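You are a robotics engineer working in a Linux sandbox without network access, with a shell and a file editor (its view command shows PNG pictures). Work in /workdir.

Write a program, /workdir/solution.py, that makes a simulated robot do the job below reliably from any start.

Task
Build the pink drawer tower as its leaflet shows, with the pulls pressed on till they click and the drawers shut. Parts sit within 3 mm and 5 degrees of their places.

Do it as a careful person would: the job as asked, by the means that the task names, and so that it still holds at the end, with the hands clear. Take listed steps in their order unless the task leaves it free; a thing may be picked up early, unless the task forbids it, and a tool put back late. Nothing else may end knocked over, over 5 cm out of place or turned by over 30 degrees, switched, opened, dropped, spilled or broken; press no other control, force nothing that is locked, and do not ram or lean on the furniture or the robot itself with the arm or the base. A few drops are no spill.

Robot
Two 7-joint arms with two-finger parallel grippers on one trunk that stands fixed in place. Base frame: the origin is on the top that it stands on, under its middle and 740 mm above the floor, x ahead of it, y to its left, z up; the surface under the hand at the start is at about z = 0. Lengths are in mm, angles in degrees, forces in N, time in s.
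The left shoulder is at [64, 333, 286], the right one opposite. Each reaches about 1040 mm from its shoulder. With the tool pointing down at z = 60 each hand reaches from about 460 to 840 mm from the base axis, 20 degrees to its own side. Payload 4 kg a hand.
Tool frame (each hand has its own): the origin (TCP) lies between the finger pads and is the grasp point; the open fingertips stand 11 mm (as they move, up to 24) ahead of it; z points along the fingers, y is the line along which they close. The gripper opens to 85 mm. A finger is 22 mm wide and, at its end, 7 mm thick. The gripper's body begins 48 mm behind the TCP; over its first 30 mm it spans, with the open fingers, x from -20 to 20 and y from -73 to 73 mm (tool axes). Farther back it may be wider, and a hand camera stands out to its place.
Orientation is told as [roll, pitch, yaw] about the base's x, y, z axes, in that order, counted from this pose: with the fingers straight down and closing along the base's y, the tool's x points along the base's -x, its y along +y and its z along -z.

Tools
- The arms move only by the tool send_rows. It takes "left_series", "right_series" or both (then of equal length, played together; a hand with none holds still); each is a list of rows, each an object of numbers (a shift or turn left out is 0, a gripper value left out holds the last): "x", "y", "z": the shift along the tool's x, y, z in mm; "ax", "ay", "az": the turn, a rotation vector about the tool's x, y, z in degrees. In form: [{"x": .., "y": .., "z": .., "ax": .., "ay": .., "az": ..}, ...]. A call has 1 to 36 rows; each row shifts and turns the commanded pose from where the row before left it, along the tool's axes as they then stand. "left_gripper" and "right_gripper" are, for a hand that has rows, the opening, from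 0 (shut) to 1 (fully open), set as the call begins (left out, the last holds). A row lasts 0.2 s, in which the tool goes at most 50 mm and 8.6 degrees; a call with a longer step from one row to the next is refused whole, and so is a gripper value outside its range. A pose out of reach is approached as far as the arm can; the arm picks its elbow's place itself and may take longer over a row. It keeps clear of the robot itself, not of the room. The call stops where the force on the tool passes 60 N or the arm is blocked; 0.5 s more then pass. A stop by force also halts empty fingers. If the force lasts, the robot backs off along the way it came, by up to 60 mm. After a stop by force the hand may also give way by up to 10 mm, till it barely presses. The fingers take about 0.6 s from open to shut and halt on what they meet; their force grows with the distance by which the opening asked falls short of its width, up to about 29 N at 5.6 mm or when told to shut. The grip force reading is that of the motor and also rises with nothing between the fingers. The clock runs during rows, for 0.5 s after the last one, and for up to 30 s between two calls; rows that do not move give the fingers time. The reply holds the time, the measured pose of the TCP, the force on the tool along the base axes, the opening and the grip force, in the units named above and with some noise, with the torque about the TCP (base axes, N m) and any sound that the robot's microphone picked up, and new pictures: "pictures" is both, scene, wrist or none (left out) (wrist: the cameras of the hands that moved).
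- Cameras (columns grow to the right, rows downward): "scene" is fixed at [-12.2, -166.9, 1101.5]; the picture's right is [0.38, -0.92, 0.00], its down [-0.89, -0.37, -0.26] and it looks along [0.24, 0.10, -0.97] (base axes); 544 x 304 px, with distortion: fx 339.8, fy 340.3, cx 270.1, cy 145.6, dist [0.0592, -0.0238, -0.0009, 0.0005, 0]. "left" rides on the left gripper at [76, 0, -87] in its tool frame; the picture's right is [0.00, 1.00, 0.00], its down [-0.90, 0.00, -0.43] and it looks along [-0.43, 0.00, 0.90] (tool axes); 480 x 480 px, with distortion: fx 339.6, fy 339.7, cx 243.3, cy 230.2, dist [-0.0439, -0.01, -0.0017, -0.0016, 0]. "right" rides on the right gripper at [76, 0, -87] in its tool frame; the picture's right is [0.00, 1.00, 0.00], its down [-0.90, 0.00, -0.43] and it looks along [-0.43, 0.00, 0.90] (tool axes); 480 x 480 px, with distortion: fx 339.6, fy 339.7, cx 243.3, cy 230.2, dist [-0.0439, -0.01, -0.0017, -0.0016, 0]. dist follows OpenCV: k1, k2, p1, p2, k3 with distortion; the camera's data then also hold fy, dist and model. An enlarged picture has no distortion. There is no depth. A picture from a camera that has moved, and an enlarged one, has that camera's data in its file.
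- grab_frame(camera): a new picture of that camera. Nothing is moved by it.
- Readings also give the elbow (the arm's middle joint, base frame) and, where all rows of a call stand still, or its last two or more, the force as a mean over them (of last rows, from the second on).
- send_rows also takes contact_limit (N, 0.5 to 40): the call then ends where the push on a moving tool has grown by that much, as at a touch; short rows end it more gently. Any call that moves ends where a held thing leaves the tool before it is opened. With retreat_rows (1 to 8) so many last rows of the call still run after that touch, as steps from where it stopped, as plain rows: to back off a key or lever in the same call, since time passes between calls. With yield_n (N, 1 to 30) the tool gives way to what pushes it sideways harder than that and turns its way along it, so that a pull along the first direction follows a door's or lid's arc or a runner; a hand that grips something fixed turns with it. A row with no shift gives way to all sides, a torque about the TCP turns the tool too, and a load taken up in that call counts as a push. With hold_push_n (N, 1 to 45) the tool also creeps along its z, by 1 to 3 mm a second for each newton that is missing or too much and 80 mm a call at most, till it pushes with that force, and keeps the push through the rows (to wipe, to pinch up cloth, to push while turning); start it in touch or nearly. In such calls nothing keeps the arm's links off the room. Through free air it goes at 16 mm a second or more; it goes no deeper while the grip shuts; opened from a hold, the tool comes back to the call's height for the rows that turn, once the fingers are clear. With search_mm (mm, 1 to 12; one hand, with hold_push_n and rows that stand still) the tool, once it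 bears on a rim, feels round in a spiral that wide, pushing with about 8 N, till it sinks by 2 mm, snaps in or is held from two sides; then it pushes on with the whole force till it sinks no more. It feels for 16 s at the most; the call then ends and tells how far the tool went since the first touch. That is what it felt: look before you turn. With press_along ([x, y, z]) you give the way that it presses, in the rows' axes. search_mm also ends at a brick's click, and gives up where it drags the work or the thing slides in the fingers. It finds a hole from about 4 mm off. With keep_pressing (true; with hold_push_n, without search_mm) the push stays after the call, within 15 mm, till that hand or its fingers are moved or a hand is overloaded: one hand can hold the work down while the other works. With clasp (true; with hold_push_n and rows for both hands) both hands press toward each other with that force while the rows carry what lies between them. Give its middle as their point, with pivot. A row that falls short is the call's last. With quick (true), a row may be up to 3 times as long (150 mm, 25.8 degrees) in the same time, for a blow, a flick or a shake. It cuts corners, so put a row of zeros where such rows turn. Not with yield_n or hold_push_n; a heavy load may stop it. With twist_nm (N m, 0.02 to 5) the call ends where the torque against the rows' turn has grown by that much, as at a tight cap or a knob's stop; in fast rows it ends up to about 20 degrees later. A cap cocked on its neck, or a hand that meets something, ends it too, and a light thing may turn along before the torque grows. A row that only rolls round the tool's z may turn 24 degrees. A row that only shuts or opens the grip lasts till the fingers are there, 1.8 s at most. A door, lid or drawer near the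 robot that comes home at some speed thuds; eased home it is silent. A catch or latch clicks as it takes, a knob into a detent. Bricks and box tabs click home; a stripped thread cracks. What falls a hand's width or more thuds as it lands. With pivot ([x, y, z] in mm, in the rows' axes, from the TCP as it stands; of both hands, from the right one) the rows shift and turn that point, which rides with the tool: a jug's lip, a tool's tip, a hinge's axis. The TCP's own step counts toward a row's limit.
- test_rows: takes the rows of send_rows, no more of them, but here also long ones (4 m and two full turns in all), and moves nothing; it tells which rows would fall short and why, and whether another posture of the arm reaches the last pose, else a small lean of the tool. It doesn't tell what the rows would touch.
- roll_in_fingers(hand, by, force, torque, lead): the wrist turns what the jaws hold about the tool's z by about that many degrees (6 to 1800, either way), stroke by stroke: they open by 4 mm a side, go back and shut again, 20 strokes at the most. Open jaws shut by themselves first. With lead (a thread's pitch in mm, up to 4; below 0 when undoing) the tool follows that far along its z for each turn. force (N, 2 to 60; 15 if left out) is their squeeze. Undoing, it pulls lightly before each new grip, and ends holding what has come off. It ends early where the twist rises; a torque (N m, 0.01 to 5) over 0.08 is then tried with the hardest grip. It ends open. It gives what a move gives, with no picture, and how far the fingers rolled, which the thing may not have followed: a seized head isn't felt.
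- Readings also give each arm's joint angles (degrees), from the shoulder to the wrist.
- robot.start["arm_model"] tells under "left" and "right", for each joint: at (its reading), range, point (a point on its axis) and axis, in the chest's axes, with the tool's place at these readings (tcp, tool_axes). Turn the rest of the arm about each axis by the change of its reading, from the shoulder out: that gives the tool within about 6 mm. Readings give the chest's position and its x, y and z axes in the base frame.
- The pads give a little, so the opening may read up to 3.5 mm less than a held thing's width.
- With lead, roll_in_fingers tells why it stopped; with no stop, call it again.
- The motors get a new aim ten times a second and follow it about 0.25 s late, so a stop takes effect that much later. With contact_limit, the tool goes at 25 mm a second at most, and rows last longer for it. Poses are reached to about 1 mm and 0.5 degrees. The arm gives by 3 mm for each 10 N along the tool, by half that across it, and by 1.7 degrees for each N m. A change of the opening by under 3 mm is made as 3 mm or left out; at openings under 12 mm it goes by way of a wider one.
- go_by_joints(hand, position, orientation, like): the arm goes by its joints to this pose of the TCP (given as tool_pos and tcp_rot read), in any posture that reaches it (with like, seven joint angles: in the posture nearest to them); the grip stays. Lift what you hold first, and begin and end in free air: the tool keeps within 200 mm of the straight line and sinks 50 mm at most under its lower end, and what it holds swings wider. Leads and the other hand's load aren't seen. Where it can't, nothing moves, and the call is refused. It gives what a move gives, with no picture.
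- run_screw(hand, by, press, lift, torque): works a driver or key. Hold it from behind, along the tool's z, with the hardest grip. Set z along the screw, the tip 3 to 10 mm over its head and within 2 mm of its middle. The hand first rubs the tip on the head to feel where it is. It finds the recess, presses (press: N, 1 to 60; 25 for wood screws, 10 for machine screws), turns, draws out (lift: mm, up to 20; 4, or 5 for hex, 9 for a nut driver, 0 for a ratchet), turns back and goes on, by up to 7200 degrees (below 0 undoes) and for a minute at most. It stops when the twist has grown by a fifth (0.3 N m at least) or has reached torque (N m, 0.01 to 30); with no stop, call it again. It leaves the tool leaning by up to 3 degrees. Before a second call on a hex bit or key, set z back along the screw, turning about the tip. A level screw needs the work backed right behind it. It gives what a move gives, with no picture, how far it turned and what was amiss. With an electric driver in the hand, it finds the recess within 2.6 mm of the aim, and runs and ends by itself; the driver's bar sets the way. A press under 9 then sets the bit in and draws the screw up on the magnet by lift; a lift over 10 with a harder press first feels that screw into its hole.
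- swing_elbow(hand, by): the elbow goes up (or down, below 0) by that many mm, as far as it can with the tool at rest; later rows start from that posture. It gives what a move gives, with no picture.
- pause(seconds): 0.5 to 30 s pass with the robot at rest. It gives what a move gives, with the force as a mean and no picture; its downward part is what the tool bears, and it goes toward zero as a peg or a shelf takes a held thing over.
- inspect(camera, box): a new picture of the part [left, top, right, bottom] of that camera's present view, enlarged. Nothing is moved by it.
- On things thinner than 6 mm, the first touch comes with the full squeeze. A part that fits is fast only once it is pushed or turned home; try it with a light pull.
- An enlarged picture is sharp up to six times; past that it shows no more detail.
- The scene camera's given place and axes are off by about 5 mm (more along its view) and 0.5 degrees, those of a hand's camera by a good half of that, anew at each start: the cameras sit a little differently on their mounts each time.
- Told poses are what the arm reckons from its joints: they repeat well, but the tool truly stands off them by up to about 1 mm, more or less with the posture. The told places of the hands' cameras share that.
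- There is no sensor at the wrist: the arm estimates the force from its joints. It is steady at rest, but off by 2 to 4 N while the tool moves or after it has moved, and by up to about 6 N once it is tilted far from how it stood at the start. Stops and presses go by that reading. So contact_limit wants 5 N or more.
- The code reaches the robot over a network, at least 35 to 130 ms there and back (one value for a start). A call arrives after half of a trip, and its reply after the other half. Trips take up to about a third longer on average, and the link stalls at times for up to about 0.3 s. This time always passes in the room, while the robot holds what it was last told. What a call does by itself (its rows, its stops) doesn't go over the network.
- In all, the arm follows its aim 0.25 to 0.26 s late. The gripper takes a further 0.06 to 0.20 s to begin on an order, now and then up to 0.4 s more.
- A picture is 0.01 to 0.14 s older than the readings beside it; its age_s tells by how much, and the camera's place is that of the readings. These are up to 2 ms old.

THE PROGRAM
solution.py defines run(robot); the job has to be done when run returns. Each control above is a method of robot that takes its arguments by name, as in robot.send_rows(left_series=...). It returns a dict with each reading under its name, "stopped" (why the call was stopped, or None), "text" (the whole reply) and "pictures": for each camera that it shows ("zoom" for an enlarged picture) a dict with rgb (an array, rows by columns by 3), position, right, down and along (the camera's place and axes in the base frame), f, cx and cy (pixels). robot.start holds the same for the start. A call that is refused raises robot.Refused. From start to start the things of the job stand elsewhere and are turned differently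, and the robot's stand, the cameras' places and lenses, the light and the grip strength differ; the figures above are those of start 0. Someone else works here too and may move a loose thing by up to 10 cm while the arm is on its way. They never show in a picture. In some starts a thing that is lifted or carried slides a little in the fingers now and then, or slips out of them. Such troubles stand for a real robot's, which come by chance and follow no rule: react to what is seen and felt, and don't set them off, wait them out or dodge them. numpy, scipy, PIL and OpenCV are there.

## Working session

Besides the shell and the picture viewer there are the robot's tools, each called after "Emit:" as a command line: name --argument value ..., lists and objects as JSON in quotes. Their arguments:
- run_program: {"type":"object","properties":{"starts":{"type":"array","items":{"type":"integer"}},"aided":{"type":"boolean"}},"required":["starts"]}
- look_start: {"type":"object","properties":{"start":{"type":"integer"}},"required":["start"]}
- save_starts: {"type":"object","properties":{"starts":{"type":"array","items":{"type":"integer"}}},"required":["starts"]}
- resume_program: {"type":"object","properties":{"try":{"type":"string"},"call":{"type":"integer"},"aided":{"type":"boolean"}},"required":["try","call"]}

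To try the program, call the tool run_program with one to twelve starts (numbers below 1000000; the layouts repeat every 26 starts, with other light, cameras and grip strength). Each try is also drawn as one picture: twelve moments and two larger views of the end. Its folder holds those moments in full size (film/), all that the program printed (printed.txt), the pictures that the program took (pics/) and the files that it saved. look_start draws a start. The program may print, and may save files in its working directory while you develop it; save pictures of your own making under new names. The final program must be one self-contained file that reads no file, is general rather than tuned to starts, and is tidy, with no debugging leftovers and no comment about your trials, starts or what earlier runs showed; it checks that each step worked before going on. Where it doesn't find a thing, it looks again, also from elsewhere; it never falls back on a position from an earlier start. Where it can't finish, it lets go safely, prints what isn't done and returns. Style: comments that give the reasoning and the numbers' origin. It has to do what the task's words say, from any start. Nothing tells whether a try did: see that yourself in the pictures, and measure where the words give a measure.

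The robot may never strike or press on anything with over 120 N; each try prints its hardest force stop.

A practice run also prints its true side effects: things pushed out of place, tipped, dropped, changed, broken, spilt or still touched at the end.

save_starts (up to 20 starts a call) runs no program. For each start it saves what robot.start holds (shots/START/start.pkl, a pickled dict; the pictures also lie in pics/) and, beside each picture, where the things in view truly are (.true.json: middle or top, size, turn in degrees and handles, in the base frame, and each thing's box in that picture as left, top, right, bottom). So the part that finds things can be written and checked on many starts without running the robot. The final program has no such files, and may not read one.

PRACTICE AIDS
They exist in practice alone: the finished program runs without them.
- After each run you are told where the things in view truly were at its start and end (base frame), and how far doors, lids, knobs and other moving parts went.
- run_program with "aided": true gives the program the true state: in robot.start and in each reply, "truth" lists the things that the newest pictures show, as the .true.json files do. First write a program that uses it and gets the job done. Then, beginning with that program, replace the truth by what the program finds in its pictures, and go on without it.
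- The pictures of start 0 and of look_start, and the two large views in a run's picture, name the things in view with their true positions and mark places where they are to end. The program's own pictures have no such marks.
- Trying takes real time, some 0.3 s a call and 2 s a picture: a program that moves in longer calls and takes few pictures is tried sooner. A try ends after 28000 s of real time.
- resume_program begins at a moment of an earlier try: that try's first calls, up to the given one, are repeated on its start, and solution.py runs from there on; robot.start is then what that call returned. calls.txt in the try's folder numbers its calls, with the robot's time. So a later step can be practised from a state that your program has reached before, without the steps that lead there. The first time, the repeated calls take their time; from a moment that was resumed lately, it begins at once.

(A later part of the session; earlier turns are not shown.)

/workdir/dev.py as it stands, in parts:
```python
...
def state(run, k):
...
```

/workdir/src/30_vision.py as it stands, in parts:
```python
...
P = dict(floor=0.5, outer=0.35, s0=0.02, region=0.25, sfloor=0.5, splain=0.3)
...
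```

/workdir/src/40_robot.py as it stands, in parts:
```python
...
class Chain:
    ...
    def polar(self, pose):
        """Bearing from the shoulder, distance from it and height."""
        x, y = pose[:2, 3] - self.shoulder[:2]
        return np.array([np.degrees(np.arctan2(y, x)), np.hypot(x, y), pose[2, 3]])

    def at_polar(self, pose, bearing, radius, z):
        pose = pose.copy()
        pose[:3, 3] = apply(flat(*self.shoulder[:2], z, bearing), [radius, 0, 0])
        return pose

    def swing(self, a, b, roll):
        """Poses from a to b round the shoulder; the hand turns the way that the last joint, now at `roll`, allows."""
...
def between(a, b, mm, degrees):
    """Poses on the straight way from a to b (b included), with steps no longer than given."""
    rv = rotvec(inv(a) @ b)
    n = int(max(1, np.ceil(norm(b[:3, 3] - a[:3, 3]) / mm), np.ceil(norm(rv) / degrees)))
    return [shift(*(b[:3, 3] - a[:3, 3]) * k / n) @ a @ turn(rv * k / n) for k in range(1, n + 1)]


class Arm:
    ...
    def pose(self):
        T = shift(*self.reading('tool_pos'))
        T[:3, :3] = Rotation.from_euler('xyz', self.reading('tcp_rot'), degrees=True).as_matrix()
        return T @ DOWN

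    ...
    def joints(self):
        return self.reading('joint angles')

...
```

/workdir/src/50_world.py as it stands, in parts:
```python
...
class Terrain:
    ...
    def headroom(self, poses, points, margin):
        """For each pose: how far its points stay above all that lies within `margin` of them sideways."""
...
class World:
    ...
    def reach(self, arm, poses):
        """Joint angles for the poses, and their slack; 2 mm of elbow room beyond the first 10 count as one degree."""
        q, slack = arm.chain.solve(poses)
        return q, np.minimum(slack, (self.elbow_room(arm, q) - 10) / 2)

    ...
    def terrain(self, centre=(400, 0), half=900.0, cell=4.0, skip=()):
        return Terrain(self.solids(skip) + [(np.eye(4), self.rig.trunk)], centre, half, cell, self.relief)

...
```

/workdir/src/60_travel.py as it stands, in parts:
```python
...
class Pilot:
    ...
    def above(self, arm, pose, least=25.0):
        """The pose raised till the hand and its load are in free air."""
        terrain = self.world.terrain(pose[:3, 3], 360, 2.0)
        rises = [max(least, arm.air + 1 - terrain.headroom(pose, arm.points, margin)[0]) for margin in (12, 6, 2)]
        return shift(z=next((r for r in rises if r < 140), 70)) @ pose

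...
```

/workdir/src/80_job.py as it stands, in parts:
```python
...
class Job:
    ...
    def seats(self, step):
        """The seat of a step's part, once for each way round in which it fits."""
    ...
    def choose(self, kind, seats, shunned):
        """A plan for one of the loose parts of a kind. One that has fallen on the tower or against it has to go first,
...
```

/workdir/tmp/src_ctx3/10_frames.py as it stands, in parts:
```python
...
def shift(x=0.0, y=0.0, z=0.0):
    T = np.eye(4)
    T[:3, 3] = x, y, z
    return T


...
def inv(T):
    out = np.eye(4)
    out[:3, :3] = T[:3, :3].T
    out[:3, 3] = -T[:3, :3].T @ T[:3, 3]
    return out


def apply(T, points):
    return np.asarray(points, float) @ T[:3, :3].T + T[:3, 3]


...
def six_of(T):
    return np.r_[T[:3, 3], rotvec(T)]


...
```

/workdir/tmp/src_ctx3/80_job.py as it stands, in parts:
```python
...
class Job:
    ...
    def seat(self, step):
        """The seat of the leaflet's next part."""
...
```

Emit:
run_program --starts '[79,80,74,76]'

```text
start 79: the program ran to its end; ended at 1619 s after 750 calls; force stops 0; side effects: none; picture: runs/024_start79/film.png
truly, at the start (base frame, mm): tower base middle [220.0, -59.0, 9.0], turned 142.0 degrees; side wall middle [206.0, 65.0, 33.0], turned -101.0 degrees; side wall middle [214.0, 104.0, 33.0], turned -101.0 degrees; tower drawer middle [267.0, -190.0, 15.0], turned -89.0 degrees; drawer divider middle [395.0, -318.0, 17.0], turned -88.0 degrees; tower shelf middle [443.0, 85.0, 9.0], turned -101.0 degrees; side wall middle [221.0, 144.0, 33.0], turned -101.0 degrees; side wall middle [229.0, 183.0, 33.0], turned -101.0 degrees; tower drawer middle [236.0, -295.0, 15.0], turned 100.0 degrees; drawer divider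 middle [439.0, -316.0, 17.0], turned -88.0 degrees; tower shelf middle [480.0, 279.0, 9.0], turned -93.0 degrees; side wall middle [237.0, 222.0, 33.0], turned -101.0 degrees; side wall middle [244.0, 261.0, 33.0], turned -101.0 degrees; tower drawer middle [467.0, -203.0, 15.0], turned -81.0 degrees; drawer divider middle [483.0, -315.0, 17.0], turned -88.0 degrees; tower top middle [406.0, -50.0, 8.0], turned -98.0 degrees
truly, at the end (base frame, mm): tower base middle [220.0, -59.0, 9.0], turned 141.0 degrees; side wall middle [255.0, -87.0, 34.0], turned -39.0 degrees; side wall middle [185.0, -31.0, 34.0], turned -39.0 degrees; tower drawer middle [226.0, -53.0, 24.0], turned 141.0 degrees; tower shelf middle [220.0, -59.0, 52.0], turned 141.0 degrees; side wall middle [255.0, -87.0, 76.0], turned -38.0 degrees; side wall middle [185.0, -31.0, 76.0], turned -38.0 degrees; tower drawer middle [225.0, -53.0, 108.0], turned 141.0 degrees; tower shelf middle [220.0, -59.0, 94.0], turned 142.0 degrees; side wall middle [255.0, -87.0, 118.0], turned 142.0 degrees; side wall middle [185.0, -31.0, 118.0], turned -38.0 degrees; tower drawer middle [225.0, -54.0, 66.0], turned 142.0 degrees; tower top middle [220.0, -59.0, 135.0], turned 142.0 degrees; brush cup middle [206.0, -76.0, 156.0], turned 152.0 degrees; drawer pull middle [263.0, -7.0, 25.0], turned 141.0 degrees; drawer pull middle [263.0, -7.0, 109.0], turned 142.0 degrees

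start 80: the program ran to its end; ended at 1276 s after 589 calls; force stops 0; side effects: dt pull1 is still touched; picture: runs/024_start80/film.png
truly, at the start (base frame, mm): tower base middle [285.0, -65.0, 9.0], turned -149.0 degrees; side wall middle [304.0, 53.0, 33.0], turned -82.0 degrees; side wall middle [299.0, 92.0, 33.0], turned -82.0 degrees; tower drawer middle [289.0, -199.0, 15.0], turned -90.0 degrees; drawer divider middle [411.0, -324.0, 17.0], turned -90.0 degrees; tower shelf middle [469.0, 104.0, 9.0], turned 89.0 degrees; side wall middle [294.0, 132.0, 33.0], turned -82.0 degrees; side wall middle [288.0, 172.0, 33.0], turned -82.0 degrees; tower drawer middle [305.0, -297.0, 15.0], turned -89.0 degrees; drawer divider middle [455.0, -324.0, 17.0], turned -90.0 degrees; tower shelf middle [531.0, 273.0, 9.0], turned -98.0 degrees; side wall middle [283.0, 211.0, 33.0], turned -82.0 degrees; side wall middle [278.0, 251.0, 33.0], turned -82.0 degrees; tower drawer middle [440.0, -186.0, 15.0], turned -164.0 degrees; drawer divider middle [499.0, -324.0, 17.0], turned -90.0 degrees; tower top middle [463.0, -36.0, 8.0], turned -100.0 degrees
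truly, at the end (base frame, mm): side wall middle [249.0, -88.0, 34.0], turned 30.0 degrees; tower shelf middle [287.0, -66.0, 52.0], turned -150.0 degrees; side wall middle [327.0, -42.0, 76.0], turned 30.0 degrees; side wall middle [249.0, -88.0, 76.0], turned 30.0 degrees; tower drawer middle [285.0, -59.0, 108.0], turned -150.0 degrees; drawer divider middle [288.0, -64.0, 68.0], turned 30.0 degrees; tower shelf middle [288.0, -65.0, 94.0], turned -150.0 degrees; side wall middle [327.0, -43.0, 118.0], turned 30.0 degrees; side wall middle [249.0, -88.0, 118.0], turned -150.0 degrees; tower drawer middle [285.0, -59.0, 66.0], turned -150.0 degrees; drawer divider middle [499.0, -324.0, 17.0], turned -90.0 degrees; tower top middle [463.0, -36.0, 8.0], turned -100.0 degrees; brush cup middle [178.0, -309.0, 24.0], turned -137.0 degrees; drawer pull middle [440.0, -432.0, 77.0], turned -57.0 degrees; drawer pull middle [255.0, -8.0, 67.0], turned -151.0 degrees; toner bottle middle [465.0, -525.0, 35.0], turned -90.0 degrees
 "solution.py", line 2442, in install
    self.lay_aside(arm)
    ~~~~~~~~~~~~~~^^^^^
  File "solution.py", line 2423, in lay_aside
    self.hands.lay(arm, stops[k])
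    ~~~~~~~~~~~~~~^^^^^^^^^^^^^^^
  File "solution.py", line 2235, in lay
    self.pilot.go(arm, self.pilot.above(arm, tool, 20), tool)
    ~~~~~~~~~~~~~^^^^^^^^^^^^^^^^^^^^^^^^^^^^^^^^^^^^^^^^^^^^
  File "solution.py", line 1741, in go
    raise Setback(f'no way for the {arm.name} arm')
<run_path>.Setback: no way for the right arm

start 74: the program ran to its end; ended at 1227 s after 601 calls; force stops 0; side effects: none; picture: runs/024_start74/film.png
truly, at the start (base frame, mm): tower base middle [288.0, -39.0, 9.0], turned -137.0 degrees; side wall middle [191.0, 85.0, 33.0], turned -99.0 degrees; side wall middle [197.0, 124.0, 33.0], turned -99.0 degrees; tower drawer middle [290.0, -177.0, 15.0], turned -82.0 degrees; drawer divider middle [411.0, -324.0, 17.0], turned -90.0 degrees; tower shelf middle [468.0, 108.0, 9.0], turned 96.0 degrees; side wall middle [203.0, 164.0, 33.0], turned -99.0 degrees; side wall middle [210.0, 203.0, 33.0], turned -99.0 degrees; tower drawer middle [205.0, -302.0, 15.0], turned 73.0 degrees; drawer divider middle [455.0, -324.0, 17.0], turned -90.0 degrees; tower shelf middle [414.0, 255.0, 9.0], turned -62.0 degrees; side wall middle [216.0, 243.0, 33.0], turned -99.0 degrees; side wall middle [222.0, 282.0, 33.0], turned -99.0 degrees; tower drawer middle [462.0, -168.0, 15.0], turned 8.0 degrees; drawer divider middle [499.0, -324.0, 17.0], turned -90.0 degrees; tower top middle [461.0, -27.0, 8.0], turned -81.0 degrees
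truly, at the end (base frame, mm): side wall middle [258.0, -70.0, 34.0], turned 44.0 degrees; side wall middle [259.0, -70.0, 76.0], turned 44.0 degrees; tower drawer middle [286.0, -34.0, 108.0], turned -136.0 degrees; tower shelf middle [291.0, -39.0, 94.0], turned -136.0 degrees; side wall middle [323.0, -7.0, 118.0], turned 44.0 degrees; side wall middle [258.0, -70.0, 118.0], turned 44.0 degrees; drawer divider middle [486.0, -318.0, 13.0], turned -75.0 degrees; tower top middle [461.0, -27.0, 8.0], turned -81.0 degrees; brush cup middle [327.0, -277.0, 24.0], turned -96.0 degrees; drawer pull middle [245.0, 9.0, 109.0], turned -136.0 degrees; drawer pull middle [245.0, 10.0, 67.0], turned -135.0 degrees; peg board middle [206.0, 184.0, 7.0], turned -99.0 degrees; tower leaflet middle [644.0, -60.0, 133.0], turned -90.0 degrees; slotted board middle [456.0, -350.0, 6.0], turned -91.0 degrees; cotton pad stack middle [285.0, -480.0, 15.0], turned -90.0 degrees; cotton pad stack middle [370.0, -480.0, 15.0], turned -90.0 degrees
^^^^^^^^^^^^^^^^^^^^^^^^^^^^^^^^^^^^^^^^^^^^^^^^^^^^^
  File "solution.py", line 2244, in put
    self.watch.sight(arm, seat)
    ~~~~~~~~~~~~~~~~^^^^^^^^^^^
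  File "solution.py", line 2109, in sight
    self.in_hand(arm)
    ~~~~~~~~~~~~^^^^^
  File "solution.py", line 2031, in in_hand
    picture = look_at(arm, apply(prior, corners(part.shape.bounds[None] + [[-10], [10]])[0]))
                                                ^^^^^^^^^^
AttributeError: 'NoneType' object has no attribute 'shape'

start 76: the program ran to its end; ended at 1682 s after 755 calls; force stops 0; side effects: none; picture: runs/024_start76/film.png
truly, at the start (base frame, mm): tower base middle [326.0, 26.0, 9.0], turned -92.0 degrees; side wall middle [183.0, 34.0, 33.0], turned -89.0 degrees; side wall middle [183.0, 74.0, 33.0], turned -89.0 degrees; tower drawer middle [235.0, -156.0, 15.0], turned 142.0 degrees; drawer divider middle [411.0, -324.0, 17.0], turned -90.0 degrees; tower shelf middle [402.0, 166.0, 9.0], turned -96.0 degrees; side wall middle [182.0, 114.0, 33.0], turned -89.0 degrees; side wall middle [181.0, 154.0, 33.0], turned -89.0 degrees; tower drawer middle [181.0, -323.0, 15.0], turned 165.0 degrees; drawer divider middle [455.0, -324.0, 17.0], turned -90.0 degrees; tower shelf middle [483.0, 317.0, 9.0], turned -137.0 degrees; side wall middle [181.0, 194.0, 33.0], turned -89.0 degrees; side wall middle [180.0, 234.0, 33.0], turned -89.0 degrees; tower drawer middle [387.0, -178.0, 15.0], turned -76.0 degrees; drawer divider middle [499.0, -324.0, 17.0], turned -90.0 degrees; tower top middle [462.0, -50.0, 8.0], turned -96.0 degrees
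truly, at the end (base frame, mm): tower base middle [328.0, 25.0, 9.0], turned -92.0 degrees; side wall middle [330.0, 70.0, 34.0], turned 88.0 degrees; side wall middle [326.0, -20.0, 34.0], turned 88.0 degrees; tower drawer middle [321.0, 26.0, 24.0], turned -93.0 degrees; tower shelf middle [328.0, 25.0, 52.0], turned -92.0 degrees; side wall middle [330.0, 70.0, 76.0], turned 88.0 degrees; side wall middle [326.0, -19.0, 76.0], turned 88.0 degrees; tower drawer middle [321.0, 27.0, 108.0], turned -92.0 degrees; tower shelf middle [328.0, 25.0, 94.0], turned -92.0 degrees; side wall middle [329.0, 71.0, 118.0], turned 88.0 degrees; side wall middle [326.0, -19.0, 118.0], turned 88.0 degrees; tower drawer middle [320.0, 26.0, 66.0], turned -92.0 degrees; tower top middle [327.0, 26.0, 135.0], turned -92.0 degrees; brush cup middle [350.0, 25.0, 156.0], turned -76.0 degrees; drawer pull middle [261.0, 29.0, 67.0], turned -92.0 degrees; drawer pull middle [262.0, 29.0, 109.0], turned -92.0 degrees
```

```bash
cd /workdir; W=520 ./sm 024_start79; echo; W=700 ./sm 024_start76
```

```text
 found Counter({'wall': 6, 'drawer': 3, 'pull': 3, 'divider': 3, 'shelf': 2, 'top': 1, 'base': 1, 'cu found Counter({'wall': 6, 'drawer': 3, 'pull': 3, 'divider': 3, 'shelf': 2, 'top': 1, 'base': 1, 'cu se.70 se.51 an.50 NOTE any 56 53 [-0.06 0.48 0.88 8.77] se.64 se.36(f005) an.66 NOTE any 22 82 [0.38 0.34 0.86 8.54]
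1: wall R w12 c0.24 se.71 ha.62 to.74 v1 ha.63 to.78 ch.63 ok
2: wall R w12 c0.21 se.70 ha.61 to.69 v0 ha.60 to.71 ch.64 ok
3: drawer L w2.8 c0.15 se.69 ha.57 to.69 TM[-1.4,-0.4,1.6,0.2] v-0 ha.58 to.66 ch.69 ok
4: pull R w26.0 c2.13 se.57 ha.71 to.70 TM[2.3,0.4,-1.0,-0.3] ho.50 "heard: snap" v1 ha.68 to.73 ho.71 ch.85 ok
5: divider R w3.0 c0.12 se.73 ha.77 to.72 ho.64 v-0 ha.82 to.70 ho.69 ch.79 ok to.73 ch.75 ok to.67 ch.69 ok
6: drawer 0 is out by 1.55 to.66 ho.67 drawer 0 is out by 1.63 shelf R w26.5 c0.26 se.66 ha.66 to.67 v-1 ha.67 ch.70 ok
7: wall R w12 c0.2 se.71 ha.66 to.62 v0 ha.64 to.62 ch.63 ok
8: wall R w12 c0.18 se.70 ha.67 to.66 v-0 ha.61 to.63 ch.64 ok
9: drawer R w2.8 c0.15 se.74 ha.62 to.67 v-1 ha.55 to.70 ch.71 ok
10: pull R w26.0 c5.24 STOP se.58 ha.62 v0 se.58 an.58 NOTE any 71 70 [0.01 0.52 0.85 8.27] pull L w26.0 c1.82 se.52 <the fingers missed the pull or have it askew> pull L w26.0 c1.82 se.66 ha.35(f076) to.65 TM[-1.4,0.2,1.5,0.2] ho.56 v5 ha.43 "heard: snap" pressed [ 0.4 -0.2 -10.8] snap to.62 ho.71 ch.63 ok
11: divider R w3.0 c0.05 se.76 ha.70 to.71 ho.61 v0 ha.82 to.69 ho.67 ch.77 ok to.70 ch.70 ok to.63 ch.60 ok
12: drawer 1 is out by 0.61 shelf L w26.5 c0.31 se.59 ha.55 to.61 v-0 ha.56 ch.65 ok
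13: wall R w12 c0.17 se.72 ha.62 to.63 TM[1.3,0.2,-2.0,-0.2] v0 ha.62 to.57 ch.62 ok
14: wall R w12 c0.02 se.71 ha.66 to.64 v-0 ha.61 to.67 ch.61 ok
15: drawer L w2.8 c0.15 se.68 ha.58 to.61 v-1 ha.50 to.68 ch.69 ok
16: pull R w21.0 c4.47 STOP se.62 ha.73 SLID[-2,0,3,0,0,0] v-4 se.31(f120) an.68 NOTE any 10 93 [0.01 0.52 0.85 7.33] pull R w26.0 c1.72 se.52 ha.50 to.74 TM[1.6,0.2,-1.0,-0.3] ho.65 "heard: snap" v1 ha.56 to.73 ho.70 ch.85 ok
17: divider R w3.0 c0.03 se.75 ha.66 to.72 ho.59 v-1 ha.83 to.70 ho.69 ch.77 ok to.70 ch.70 ok to.61 ch.57 ok
18: drawer 2 is out by 1.29 top R w18.4 c0.0 se.75 ha.69 to.68 v-0 ha.65 ch.69 ok
19: cup L w42 c0.46 se.45 se.48 an.50 NOTE any 102 112 [-0. -0.01 1. -0.17] ha.43 to.67 TM[-0.9,-0.6,1.6,0.4] v-0 ha.46 to.69 ch.52 CK[-1.1,0.4,-1.9,-0.1,-0.5,-0.0]
20: to.63 ho.65 drawer 0 is out by 0.98 to.63 ho.60 drawer 1 is out by -0.38 to.65 ho.56 drawer 2 is out by 0.47

 found Counter({'wall': 6, 'drawer': 3, 'divider': 3, 'pull': 3, 'shelf': 2, 'top': 1, 'base': 1, 'cu found Counter({'wall': 6, 'drawer': 3, 'divider': 3, 'pull': 3, 'shelf': 2, 'top': 1, 'base': 1, 'cu se.57 se.57 an.57 NOTE any 68 68 [0. 0.52 0.85 7.83] se.61 se.28(f005) an.41 NOTE any 5 33 [-0.59 0.04 0.81 6.36]
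1: wall R w12 c0.17 se.68 ha.62 to.76 v1 ha.63 to.78 ch.61 CK[-1.6,-0.4,0.2,-0.1,1.9,-0.1]
2: wall R w12 c0.17 se.68 ha.56 to.70 v0 ha.61 to.66 ch.61 CK[1.6,-0.6,1.1,-0.2,-1.9,0.1]
3: drawer L w2.8 c0.16 se.71 ha.53 to.71 v0 ha.51 to.69 ch.62 ok
4: pull R w26.0 c1.69 se.50 ha.46 to.72 TM[-0.2,-0.7,1.8,0.1] ho.61 v6 ha.57 "heard: snap" pressed [ -0.6 -0.1 -10.4] snap to.69 ho.60 ch.71 ok
5: divider R w3.0 c0.04 se.75 ha.75 to.72 ho.64 v0 ha.77 to.69 ho.72 ch.78 ok to.72 ch.73 ok to.66 ch.65 ok
6: drawer 0 is out by 0.14 shelf R w26.5 c0.24 se.65 ha.65 to.67 TM[0.4,-1.6,0.3,0.0] v1 ha.67 ch.64 ok
7: wall R w12 c0.17 se.75 ha.66 to.60 v0 ha.66 to.59 ch.62 ok
8: wall R w12 c0.17 se.67 ha.63 to.64 v0 ha.63 to.63 ch.63 ok
9: drawer R w2.8 c0.1 se.77 ha.51 to.62 v-0 ha.58 to.67 ch.70 ok
10: pull R w26.0 c3.93 STOP se.57 ha.46 SLID[0,0,0,0,-3,0] v1 se.58 an.55 NOTE any 71 65 [-0.01 0.47 0.88 6.6 ] pull L w26.0 c1.66 se.57 ha.72 to.65 TM[3.0,-0.8,-1.1,0.0] ho.50 "heard: snap" v-0 ha.63 to.61 ho.57 ch.66 ok
11: divider R w3.0 c0.03 se.80 ha.70 to.68 TM[-2.5,1.3,1.1,0.0] ho.70 v-1 ha.84 to.68 ho.71 ch.80 ok to.68 ch.69 ok to.62 ch.61 ok
12: drawer 1 is out by 1.3 shelf L w26.5 c0.33 se.62 ha.62 to.64 TM[2.1,-0.6,-0.4,-0.1] v-1 ha.62 ch.61 ok
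13: wall R w12 c0.17 se.65 ha.65 to.62 v0 ha.65 to.56 ch.62 ok
14: wall R w12 c0.08 se.67 ha.66 to.61 v0 ha.62 to.62 ch.59 ok
15: drawer L w2.8 c0.15 se.64 ha.59 to.64 v1 ha.57 to.65 ch.65 ok
16: pull R w21.0 c4.51 STOP se.55 <the right arm did not arrive: None> ha.71 v1 se.32(f117) an.50 NOTE any 11 51 [-0.01 0.45 0.89 5.33] pull R w26.0 c1.81 se.66 ha.67 to.67 ho.53 "heard: snap" v2 ha.92 to.70 ho.57 ch.87 ok
17: divider R w3.0 c0.03 se.76 ha.75 to.69 TM[-1.6,-1.0,0.3,0.0] ho.68 v-1 ha.81 to.67 ho.70 ch.76 ok to.68 ch.69 ok to.57 ch.63 ok
18: drawer 2 is out by 0.3 top R w18.4 c0.15 se.75 ha.66 to.65 v0 ha.61 ch.69 ok
19: cup R w42 c0.19 se.52 ha.57 to.58 v-2 ha.48 to.75 ch.54 ok
20: to.64 ho.63 drawer 0 is out by -0.5 to.65 ho.65 drawer 1 is out by 0.38 to.61 ho.66 drawer 2 is out by -1.19
```

```bash
cd /workdir && W=900 ./sm 024_start80; echo; W=900 ./sm 024_start74
```

```text
 found Counter({'wall': 6, 'drawer': 3, 'divider': 3, 'pull': 3, 'shelf': 2, 'top': 1, 'base': 1, 'cu found Counter({'wall': 6, 'drawer': 3, 'divider': 3, 'pull': 3, 'shelf': 2, 'top': 1, 'base': 1, 'cu se.71 se.69 se.59 se.27(f004) an.61 NOTE any 4 76 [-0.43 0.24 0.87 8.9 ]
1: wall R w12 c0.17 se.66 ha.51 to.70 v1 ha.61 to.79 ch.61 CK[-1.6,-0.2,0.4,0.1,2.5,-0.1]
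2: wall R w12 c0.27 se.66 ha.55 to.67 v1 ha.64 to.67 ch.70 ok
3: drawer R w2.8 c0.2 se.72 ha.48 to.70 v-0 ha.55 to.67 ch.63 ok
4: pull R w26.0 c2.74 se.67 ha.78 to.60 ho.56 "heard: snap" v1 ha.83 to.67 ho.71 ch.80 ok
5: divider R w3.0 c0.04 se.76 ha.68 to.64 ho.65 v0 ha.64 to.68 ho.68 ch.74 ok to.64 ch.69 ok to.65 ch.69 ok
6: drawer 0 is out by 0.14 shelf R w26.5 c0.28 se.61 ha.62 to.65 v-0 ha.60 ch.64 ok
7: wall R w12 c0.17 se.69 ha.63 to.63 v-0 ha.59 to.63 ch.62 ok
8: wall R w12 c0.22 se.64 ha.60 to.66 v2 ha.59 to.65 ch.68 ok
9: drawer R w2.8 c0.1 se.70 ha.54 to.60 v-0 ha.58 to.68 ch.71 ok
10: pull R w26.0 c4.16 STOP se.48 se.49 an.61 NOTE any 56 82 [-0.01 0.46 0.89 7.47] ha.78 SLID[0,0,-1,0,-3,0] v1 se.67 pull R w26.0 c1.71 se.53 ha.78 to.65 ho.51 "heard: snap" v1 ha.60 to.67 ho.74 ch.86 ok
11: divider R w3.0 c0.03 se.78 ha.66 to.62 ho.67 v-0 ha.60 to.68 ho.68 ch.76 ok to.66 ch.70 ok to.60 ch.61 ok
12: drawer 1 is out by 0.15 shelf L w26.5 c0.43 se.66 ha.61 to.68 v-0 ha.60 ch.67 ok
13: wall R w12 c0.17 se.65 ha.63 to.62 v1 ha.59 to.57 ch.61 ok
14: wall R w12 c0.03 se.65 ha.62 to.61 v1 ha.58 to.60 ch.60 ok
15: drawer R w2.8 c0.23 se.75 ha.49 to.63 v0 ha.54 to.67 ch.69 ok
16: pull R w26.0 c6.55 STOP se.64 <no way for the right arm> <no way for the right arm> <no way for the right arm> <no way for the right arm> <no way for the right arm> <no way for the right arm> <no way for the right arm> <no way for the right arm> <no way for the right arm> <no way for the right arm> <no way for the right arm> <no way for the right arm> <no way for the right arm> <no way for the right arm>

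 found Counter({'wall': 6, 'drawer': 3, 'divider': 3, 'pull': 3, 'shelf': 2, 'top': 1, 'base': 1, 'cu found Counter({'wall': 6, 'drawer': 3, 'divider': 3, 'pull': 3, 'shelf': 2, 'top': 1, 'base': 1, 'cu se.62 se.58 se.46 an.54 NOTE any 45 60 [0.25 0.42 0.87 8.4 ] se.64
1: wall R w12 c0.17 se.70 ha.54 to.74 v1 ha.63 to.81 ch.62 CK[-1.6,-0.2,0.5,-0.0,2.2,-0.1]
2: wall R w12 c0.2 se.68 ha.53 to.69 v0 ha.61 to.67 ch.71 ok
3: drawer R w2.8 c0.15 se.77 ha.53 to.69 v-0 ha.61 to.68 ch.74 ok
4: pull L w26.0 c2.24 se.63 ha.69 to.60 TM[1.9,-0.2,0.8,0.5] ho.60 "heard: snap" v1 ha.78 to.65 ho.67 ch.72 ok
5: divider R w3.0 c0.04 se.71 ha.61 to.71 TM[-1.6,0.3,-0.5,-0.6] ho.63 v1 ha.71 to.70 ho.72 ch.75 ok to.67 ch.72 ok to.63 ch.62 ok
6: drawer 0 is out by 0.47 shelf R w26.5 c0.24 se.61 ha.61 to.66 v0 ha.59 ch.65 ok
7: wall R w12 c0.17 se.71 ha.66 SLID[0,-1,6,0,0,0] to.64 v1 ha.62 to.61 ch.63 ok
8: wall R w12 c0.18 se.68 ha.65 SLID[-1,-1,5,0,0,0] to.65 v1 ha.60 to.60 ch.61 ok
9: drawer R w2.8 c0.13 se.75 ha.53 to.66 v-0 ha.56 to.68 ch.72 ok
10: pull R w26.0 c2.91 se.53 ha.42 to.73 ho.63 "heard: snap" v1 ha.45 to.70 ho.75 ch.69 ok
11: divider R w3.0 c0.03 se.78 ha.67 to.71 ho.60 v0 ha.65 to.69 ho.70 ch.73 ok to.66 ch.69 ok to.63 ch.64 ok
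12: drawer 1 is out by 0.35 shelf R w26.5 c0.24 se.65 ha.65 to.67 v0 ha.62 ch.65 ok
13: wall R w12 c0.17 se.69 ha.62 to.63 v1 ha.64 to.60 ch.62 ok
14: wall R w12 c0.02 se.68 ha.60 SLID[0,-1,4,0,0,0] to.63 v0 ha.59 to.62 ch.68 ok
15: drawer L w2.8 c0.24 se.69 ha.53 SLID[-2,0,9,0,1,0] to.61 v-2 ha.57 to.65 ch.57 ok
16: pull R w26.0 c2.72 se.61 ha.80 to.63 ho.58 "heard: snap" v1 ha.86 to.67 ho.70 ch.88 ok
17: divider R w3.0 c0.03 se.76 !stopped in row 10 (right hand): the held thing left the tool; the comm! "heard: thud" AttributeError: 'NoneType' object has no attribute 'shape'
```

```bash
cd /workdir && W=250 ./lg -c 024_start80 16 16 | head -24; echo; W=250 ./lg -c 024_start74 17 17 | head -20;  W=250 ./lg -c 024_start76 16 16 | head -18
```

```text
[1164 1237] === checkpoint 16 at call 572
[1171 1237] PLAN pull [ 440. -430. 8.] right width 26.0 cost 6.55 leans 38 15 STOP at [468. 112. 8. 30. 0. 0.]
[1171 1237] lookout [-62. 10. 70.] 1.84
[1174 1248] . send_ r 9 [375.3, -236.3, 190.1] [-3.6, -18.1, -143.5] lag [-0.2 -0.7 0.7] F [0.9, 0.9, 1.2] w 13.9 q [42, 26, 34, 103, -10, 73, 31] 
[1175 1250] . go_by r 0 [375.8, -235.4, 189.8] [-3.7, -18.5, -143.4] lag [0.3 0.2 0.4] F [0.6, 1.2, 2.1] w 13.9 q [18, 25, 0, 102, 2, 73, 17] 
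[1177 1253] . send_ r 12 [392.5, -424.8, 104.3] [-29.2, -26.4, -132.0] lag [-1.1 -0.1 -1.2] F [1.3, 1.3, 0.4] w 13.9 q [-10, 48, 2, 87, 4, 84, 52] 
[1179 1253] fit f115 see_pull match 0.64 seen 108 doubt [0.22 0.26 0.5 0.2 0.2 0.89]
[1179 1253] merits [42, -7, -1, -4, -5, -3, -1, -4] moved [ 0.6 -0.3 0.4 0.4 -0.2 -0.8]
[1181 1258] . send_ r 10 [460.8, -445.4, 115.7] [-29.2, -26.2, -132.8] lag [-0.8 -0.2 -0.8] F [-0.3, -0.1, 0.1] w 13.9 q [-11, 55, 2, 68, 4, 95, 53] 
[1181 1260] . send_ r 2 {'right_gripper': 0.42} [461.0, -445.3, 115.8] [-29.1, -26.2, -132.8] lag [-0.6 -0.1 -0.7] F [-0.4, -0.1, 0.2] w 36.0 q [-11, 54, 2, 68, 4, 95, 53] 
[1182 1261] . send_ r 2 [461.0, -445.4, 115.8] [-29.1, -26.2, -132.8] lag [-1.1 -0.3 -1.2] F [-0.3, 0.1, 0.2] w 36.0 q [-11, 54, 2, 68, 4, 95, 53] 
[1182 1262] . send_ r 2 [462.3, -445.3, 116.8] [-29.1, -26.2, -133.3] lag [-0.3 -0.4 -0.8] F [0.3, 0.5, -0.2] w 36.0 q [-11, 55, 3, 68, 3, 95, 53] 
[1182 1263] . send_ r 2 [461.4, -444.5, 116.9] [-29.0, -26.7, -132.8] lag [-0.7 0.3 -0.4] F [0.3, 1.2, -0.3] w 36.0 q [-11, 55, 3, 68, 4, 95, 52] 
[1183 1264] . send_ r 2 [461.7, -444.9, 116.6] [-29.1, -26.2, -132.8] lag [-0.6 0.4 -0.4] F [0.1, 1.8, -1.0] w 36.0 q [-11, 55, 2, 68, 4, 95, 53] 
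[1184 1268] . send_ r 3 {'contact_limit': 8.0} [455.2, -435.7, 34.3] [-29.2, -26.2, -132.7] lag [-1.5 0.6 -1.7] F [0.6, 1.6, 0.3] w 36.0 q [-11, 61, 2, 72, 3, 86, 51] 
[1184 1269] . send_ r 2 [456.5, -436.7, 36.1] [-28.6, -26.1, -133.5] lag [-0.5 -0.1 -0.9] F [0.8, 1.6, 0.3] w 36.0 q [-11, 61, 2, 72, 3, 85, 51] 
[1185 1270] . send_ r 2 [455.7, -436.3, 35.8] [-29.2, -26.2, -132.7] lag [-0.7 -0.2 -0.7] F [0.6, 2.4, 0.5] w 36.0 q [-11, 61, 2, 72, 3, 86, 51] 
[1186 1272] . send_ r 4 {'right_gripper': 0.0} [455.7, -436.3, 35.8] [-29.2, -26.2, -132.8] lag [-0.7 -0.2 -0.7] F [0.6, 2.4, 0.1] w 25.9 q [-11, 61, 2, 72, 3, 86, 51] 
[1186 1273] . send_ r 4 [455.7, -436.2, 51.9] [-29.2, -26.2, -132.8] lag [-0.7 -0.1 -0.6] F [0.4, 0.8, 0.2] w 25.9 q [-11, 59, 2, 72, 3, 87, 51] 
[1187 1274] . send_ r 2 [456.0, -436.3, 94.0] [-29.1, -26.2, -132.8] lag [-0.4 -0.2 -1.3] F [0.4, -0.2, 0.5] w 25.9 q [-11, 56, 2, 71, 4, 92, 52] 
[1188 1274] SETBACK no way for the right arm
[1189 1276] . send_ r 2 [455.7, -436.0, 104.6] [-29.2, -26.2, -132.8] lag [-0.3 0.3 0.6] F [0.3, -0.1, 0.3] w 25.9 q [-11, 55, 2, 71, 4, 93, 52] 
[1189 1276] SETBACK no way for the right arm
[1190 1276] SETBACK no way for the right arm

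[1140 1201] === checkpoint 17 at call 589
[1140 1201] PLAN divider [ 500. -323. 17.] right width 3.0 cost 0.03 leans 0 0 
[1141 1201] lookout [-80. 35. 70.] 1.53
[1143 1208] . send_ r 22 [421.2, -287.4, 107.0] [0.4, 0.0, 90.2] lag [ 1.5 0.7 -0.3] F [-0.4, -0.3, -0.3] w 35.5 q [24, 26, 23, 119, -16, 39, -80] 
[1143 1208] fit f118 see_divider match 0.76 seen 126 doubt [0.26 0.26 0.53 0.2 0.2 0.25]
[1143 1208] merits [64] moved [-1.4 -0.2 0.1 -0. -0. -0.2]
[1144 1210] . send_ r 4 [501.8, -324.1, 68.7] [0.5, 0.0, 89.8] lag [ 2. 0.6 -0.8] F [-0.4, 0.3, 0.5] w 35.5 q [15, 37, 21, 106, -19, 41, -73] 
[1144 1212] . send_ r 2 {'right_gripper': 0.16} [501.7, -323.6, 69.4] [0.1, 0.1, 89.8] lag [ 1.9 1.1 -0.1] F [0.1, 0.4, 0.3] w 13.6 q [15, 37, 21, 106, -19, 40, -73] 
[1145 1213] . send_ r 2 [500.3, -324.4, 69.5] [0.1, 0.0, 89.8] lag [ 2. 1.2 -0.1] F [0.3, 0.5, -0.1] w 13.6 q [15, 37, 21, 107, -19, 40, -73] 
[1146 1214] . send_ r 2 {'contact_limit': 8.0} [500.5, -324.6, 37.1] [0.1, 0.0, 89.8] lag [ 2.1 0.9 -0.4] F [-1.6, -1.2, 0.7] w 13.6 q [14, 40, 19, 108, -21, 36, -71] 
[1146 1215] . send_ r 2 [500.4, -324.6, 37.2] [0.1, 0.1, 89.8] lag [ 2.6 1. -0.5] F [-1.6, -1.2, 0.7] w 13.6 q [14, 40, 19, 108, -21, 35, -71] 
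[1147 1217] . send_ r 4 {'right_gripper': 0.0} [500.3, -324.7, 37.3] [0.1, 0.1, 89.3] lag [ 2.5 0.9 -0.4] F [-1.8, -1.3, 0.6] w 2.4 q [14, 40, 19, 108, -22, 36, -72] 
[1148 1218] . send_ r 4 [499.5, -324.4, 53.4] [0.1, 0.1, 89.3] lag [ 1.7 1.2 -0.3] F [-1.1, -0.9, -2.1] w 2.4 q [14, 39, 20, 107, -21, 38, -72] 
[1148 1219] . send_ r 1 [499.9, -324.8, 73.2] [0.0, 0.1, 89.3] lag [ 2.1 0.8 -0.4] F [0.1, -2.1, -0.1] w 2.4 q [15, 36, 22, 107, -19, 41, -73] 
[1149 1219] lookout [-26. -24. 91.] 0.53
[1151 1222] . send_ r 27 [485.6, -281.3, 220.9] [0.0, 0.0, 104.8] lag [ 220.9 -218.5 -0.3] F [-0.1, 0.6, 1.0] w 0.0 q [23, 22, 22, 98, -9, 63, -72] {'heard': 'thud', 'stopped in row 10 (right hand)': 'the held thing left the tool; the commanded pose 
[1151 1222] TEXT heard: thud
[1151 1222] lookout [ 2. -53. 91.] 0.54
[1153 1227] . send_ r 20 [292.3, -91.7, 220.8] [-0.1, 0.0, -136.5] lag [ 0.1 0.1 -0.4] F [-0.7, 0.1, 0.5] w 0.0 q [37, 10, -10, 113, 2, 57, -4] 
[1153 1227] Traceback (most recent call last):
[1222 1368] === checkpoint 16 at call 607
[1260 1368] PLAN pull [ 529. -405. 9.] right width 21.0 cost 4.51 leans 14 23 STOP at [464. 120. 8. 0. 0. 0.]
[1261 1368] lookout [-61. 79. 70.] 2.03
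[1273 1403] . send_ l 20 [305.1, 37.6, 419.7] [-0.2, 0.1, -140.2] lag [ 0.9 -1.3 -0.3] F [-1.0, 0.8, -1.6] w 14.0 q [47, 10, -4, 75, 1, 95, -90] 
[1275 1409] . send_ r 29 [480.6, -326.3, 95.8] [-2.4, -13.6, 179.0] lag [-1.7 1.2 -2. ] F [0.1, 1.9, 3.8] w 22.3 q [3, 39, 6, 95, -7, 60, 6] 
[1278 1409] fit f115 see_pull match 0.55 seen 117 doubt [0.17 0.27 0.49 0.2 0.2 0.96]
[1278 1409] merits [36, -5, 4, -3, -1, 3, 1, -8] moved [ 0.3 -0.4 0.3 -0.7 0. 0.9]
[1279 1413] . send_ r 5 [542.2, -406.8, 65.1] [-2.7, -13.3, -179.9] lag [-1.4 0.9 -2.1] F [-2.7, 3.0, 2.4] w 22.3 q [-6, 49, 7, 80, -6, 65, 14] 
[1280 1415] . send_ r 2 {'right_gripper': 0.36} [542.3, -406.6, 65.6] [-2.6, -13.3, -179.9] lag [-1.3 1.1 -1.6] F [-2.0, 2.0, 1.4] w 31.5 q [-6, 49, 7, 80, -6, 65, 14] 
[1280 1416] . send_ r 2 [543.7, -407.1, 66.7] [-2.6, -13.3, 179.6] lag [-1. 1.5 -1.8] F [-1.6, 3.2, 1.4] w 31.5 q [-6, 49, 7, 80, -6, 65, 13] 
[1281 1417] . send_ r 2 [543.7, -407.1, 66.7] [-2.6, -13.3, 179.6] lag [-0.9 1.9 -2.2] F [-1.7, 3.0, 1.5] w 31.5 q [-6, 49, 7, 80, -6, 65, 13] 
[1281 1418] . send_ r 2 [544.2, -408.2, 67.7] [-2.4, -13.7, 179.6] lag [-0.4 1.3 -1.7] F [-2.7, 2.7, 1.1] w 31.5 q [-6, 49, 7, 79, -6, 66, 13] 
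[1281 1419] . send_ r 2 [542.6, -407.4, 67.4] [-2.6, -13.3, 179.6] lag [-1.5 1.7 -1.6] F [-1.0, -0.1, -0.1] w 31.5 q [-6, 48, 7, 80, -6, 65, 13] 
[1282 1421] . send_ r 2 {'contact_limit': 8.0} [542.6, -406.5, 27.4] [-2.6, -13.4, 179.6] lag [-1.7 1.6 -2.2] F [-0.3, 1.4, 3.8] w 31.5 q [-6, 52, 6, 81, -6, 61, 14] 
[1283 1422] . send_ r 2 [544.1, -406.5, 28.0] [-2.6, -13.3, 179.6] lag [-1. 1.7 -2. ] F [-0.4, 1.3, 2.3] w 31.5 q [-6, 52, 6, 81, -6, 61, 13] 
[1283 1424] . send_ r 4 {'right_gripper': 0.0} [544.1, -406.6, 27.9] [-2.6, -13.3, 179.6] lag [-1. 1.6 -2.1] F [-0.6, 1.5, 2.3] w 21.2 q [-6, 52, 6, 81, -6, 61, 13] 
[1284 1425] . send_ r 4 [543.6, -406.4, 43.9] [-2.6, -13.3, 179.6] lag [-1.5 1.8 -2.1] F [-0.9, 0.4, 0.1] w 21.2 q [-6, 51, 6, 81, -6, 62, 13] 
[1285 1426] . send_ r 1 [543.7, -406.7, 66.8] [-2.6, -13.3, 179.6] lag [-1.4 1.5 -2. ] F [-1.3, 3.0, -0.3] w 21.2 q [-6, 49, 7, 80, -6, 65, 13] 
```

View /workdir/runs/024_start80/terrain.png

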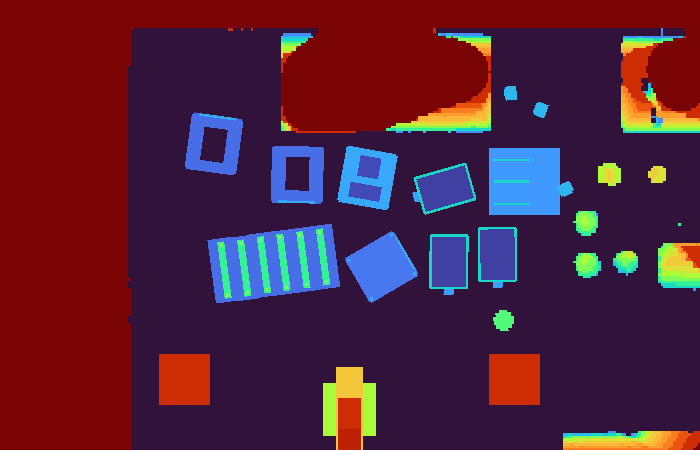

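```bash
cd /workdir && W=250 ./lg -c 024_start76 16 16 | sed -n 19,26p; cat >> dev.py <<'E'
def set_arm(job, side, pos, rot, q, w):
    a = job.rig.arms[side]; job.rig.reply = dict(job.rig.reply)
    job.rig.reply.update({f'{a.name}_tool_pos': pos, f'{a.name}_tcp_rot': rot, f'{a.name}_joint angles': q, f'{a.name}_gripper_width': w}); a.aim = a.pose
    return a
E
cat > t26.py <<'E'
from dev import *
import itertools
S.log = lambda *a: None
job = state('024_start80', 16); w = job.world; P = job.pilot
plan = job.choose('pull', job.seats(15), [])
arm = set_arm(job, 1, [455.7, -436.0, 104.6], [-29.2, -26.2, -132.8], [-11, 55, 2, 71, 4, 93, 52], 26)
arm.held, arm.width, arm.grasp = plan.part, 26, S.inv(plan.grip)
tool = plan.seat.goal @ plan.grip; goal = P.above(arm, tool, 20); terrain = w.terrain(); start = arm.aim; chain = arm.chain; points = arm.points
print(S.six_of(goal), terrain.headroom([start, goal], points, 4), w.reach(arm, [start, goal]))
ends = chain.polar(start), chain.polar(goal); print(ends)
least = max(pose[2, 3] + max(0, 70 - S.apply(pose, points)[:, 2].min()) for pose in (start, goal))
for rise, draw in P.DETOURS:
    height = least + rise
    a, b = (chain.at_polar(pose, bearing, radius + np.clip(400 - radius, -draw, draw), height) for pose, (bearing, radius, _) in zip((start, goal), ends))
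    across = chain.swing(a, b, arm.joints[6]); q, room = w.reach(arm, [a] + across)
    up, down = (S.between(p, S.shift(z=min(40, height - p[2, 3])) @ p, 25, 7) for p in (start, goal))
    up, down = up + S.between(up[-1], a, 25, 7), down + S.between(down[-1], b, 25, 7)
    print(rise, draw, terrain.headroom([a, b], points, 4), w.reach(arm, [a, b])[1], 'across', round(room.min()), round(abs(np.diff(q[:, 6])).max()), round(terrain.headroom(across, points, 4).min()), 'up', round(terrain.headroom(up, points, 4).min()), round(w.reach(arm, up)[1].min()), 'down', round(terrain.headroom(down, points, 4).min()), round(w.reach(arm, down)[1].min()))
E
python3 t26.py
```

```text
[1287 1430] . send_ l 17 [442.2, 328.3, 420.5] [0.0, -0.1, 179.7] lag [ 2.3 -1.7 0.5] F [0.7, 2.1, -1.7] w 14.0 q [8, 9, 10, 75, -2, 96, 2] 
[1292 1438] . send_ r 34 [459.8, 116.7, 67.5] [-0.3, 22.4, -179.8] lag [-5. 1.7 -1.5] F [0.7, 2.5, 3.6] w 21.2 q [61, 46, 5, 89, 26, 35, -78] 
[1292 1438] SETBACK the right arm did not arrive: None
[1292 1438] . send_ r 1 [465.9, 119.4, 62.7] [-0.3, 22.4, -179.8] lag [ 1.1 -0.2 0.3] F [-0.6, 1.7, 4.4] w 21.2 q [60, 47, 5, 88, 26, 35, -77] 
[1294 1438] fit f116 hand_pull match 0.71 seen 53 doubt [0.71 0.32 0.95 0.94 1.71 0.88]
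[1294 1438] slid [ 0.14 0.66 -1. 0.09 -0.59 -0.21]
[1295 1441] . send_ r 2 {'contact_limit': 8.0} [465.2, 120.1, 43.4] [0.0, 23.0, -179.7] lag [ 0.3 -0.2 1. ] F [0.9, 2.2, 3.6] w 21.2 q [62, 49, 7, 88, 27, 33, -79] 
[1296 1442] . send_ r 2 [465.4, 120.6, 42.4] [-0.3, 22.8, 179.8] lag [0.7 0.1 0.9] F [1.4, 1.8, 3.5] w 21.2 q [61, 49, 7, 88, 27, 33, -79] 
[468.   109.23  67.79 119.5  119.5  -15.31] [57.17 29.  ] (array([[-11.77,  54.73,   0.  ,  70.63,   4.52,  92.85,  50.69],
       [ 51.62,  61.23,   0.  ,  51.42,   9.17,  79.02,  35.71]]), array([24.15, 19.71]))
(array([-14.98, 409.63, 104.6 ]), array([ 47.12, 599.56,  67.79]))
0 0 [61.36 70.  ] [23.68 18.53] across -32 1 -1914 up 61 24 down 49 19
30 0 [ 91.36 100.  ] [20.2  17.33] across -31 1 -1884 up 74 20 down 49 17
0 70 [61.36 70.  ] [25.16 29.48] across -31 1 -1869 up 61 24 down 49 19
70 0 [131.36 140.  ] [15.23 15.2 ] across -31 1 -1844 up 77 15 down 49 15
30 70 [ 91.36 100.  ] [21.64 28.53] across -31 1 -1839 up 74 20 down 49 19
0 160 [61.36 -9.13] [25.16 40.21] across -30 1 -1815 up 61 24 down -9 19
70 70 [131.36 140.  ] [16.64 26.91] across -31 1 -1799 up 77 17 down 49 19
120 0 [181.36 190.  ] [ 8.5  11.42] across -31 1 -1794 up 77 9 down 49 11
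30 160 [91.36 20.87] [21.64 39.32] across -30 1 -1785 up 74 20 down 21 19
120 70 [181.36 190.  ] [ 9.88 24.27] across -30 1 -1749 up 77 10 down 49 19
70 160 [131.36  60.87] [16.64 37.83] across -30 1 -1745 up 77 17 down 49 19
0 300 [ 61.36 -57.65] [25.16 44.33] across -26 1 -1789 up 61 24 down -58 19
190 0 [251.36 260.  ] [-1.96 -1.13] across -31 0 -1724 up 77 -2 down 49 -1
30 300 [ 91.36 -27.65] [21.64 43.42] across -26 1 -1759 up 74 20 down -28 19
120 160 [181.36 110.87] [ 9.88 35.46] across -30 1 -1695 up 77 10 down 49 19
190 70 [251.36 260.  ] [-0.56 16.62] across -30 1 -1679 up 77 -1 down 49 17
70 300 [131.36  12.35] [16.64 41.92] across -26 1 -1719 up 77 17 down 12 19
270 0 [331.36 340.  ] [-16.04 -33.99] across -34 3 -1644 up 77 -16 down 49 -34
190 160 [251.36 180.87] [-0.56 26.66] across -30 1 -1625 up 77 -1 down 49 19
120 300 [181.36  62.35] [ 9.88 39.56] across -26 1 -1669 up 77 10 down 49 19
270 70 [331.36 340.  ] [-14.36   0.22] across -30 1 -1599 up 77 -14 down 49 0
270 160 [331.36 260.87] [-14.36  12.7 ] across -30 1 -1545 up 77 -14 down 49 13
190 300 [251.36 132.35] [-0.56 29.57] across -26 1 -1599 up 77 -1 down 49 19
270 300 [331.36 212.35] [-14.36  15.69] across -26 1 -1519 up 77 -14 down 49 16
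```

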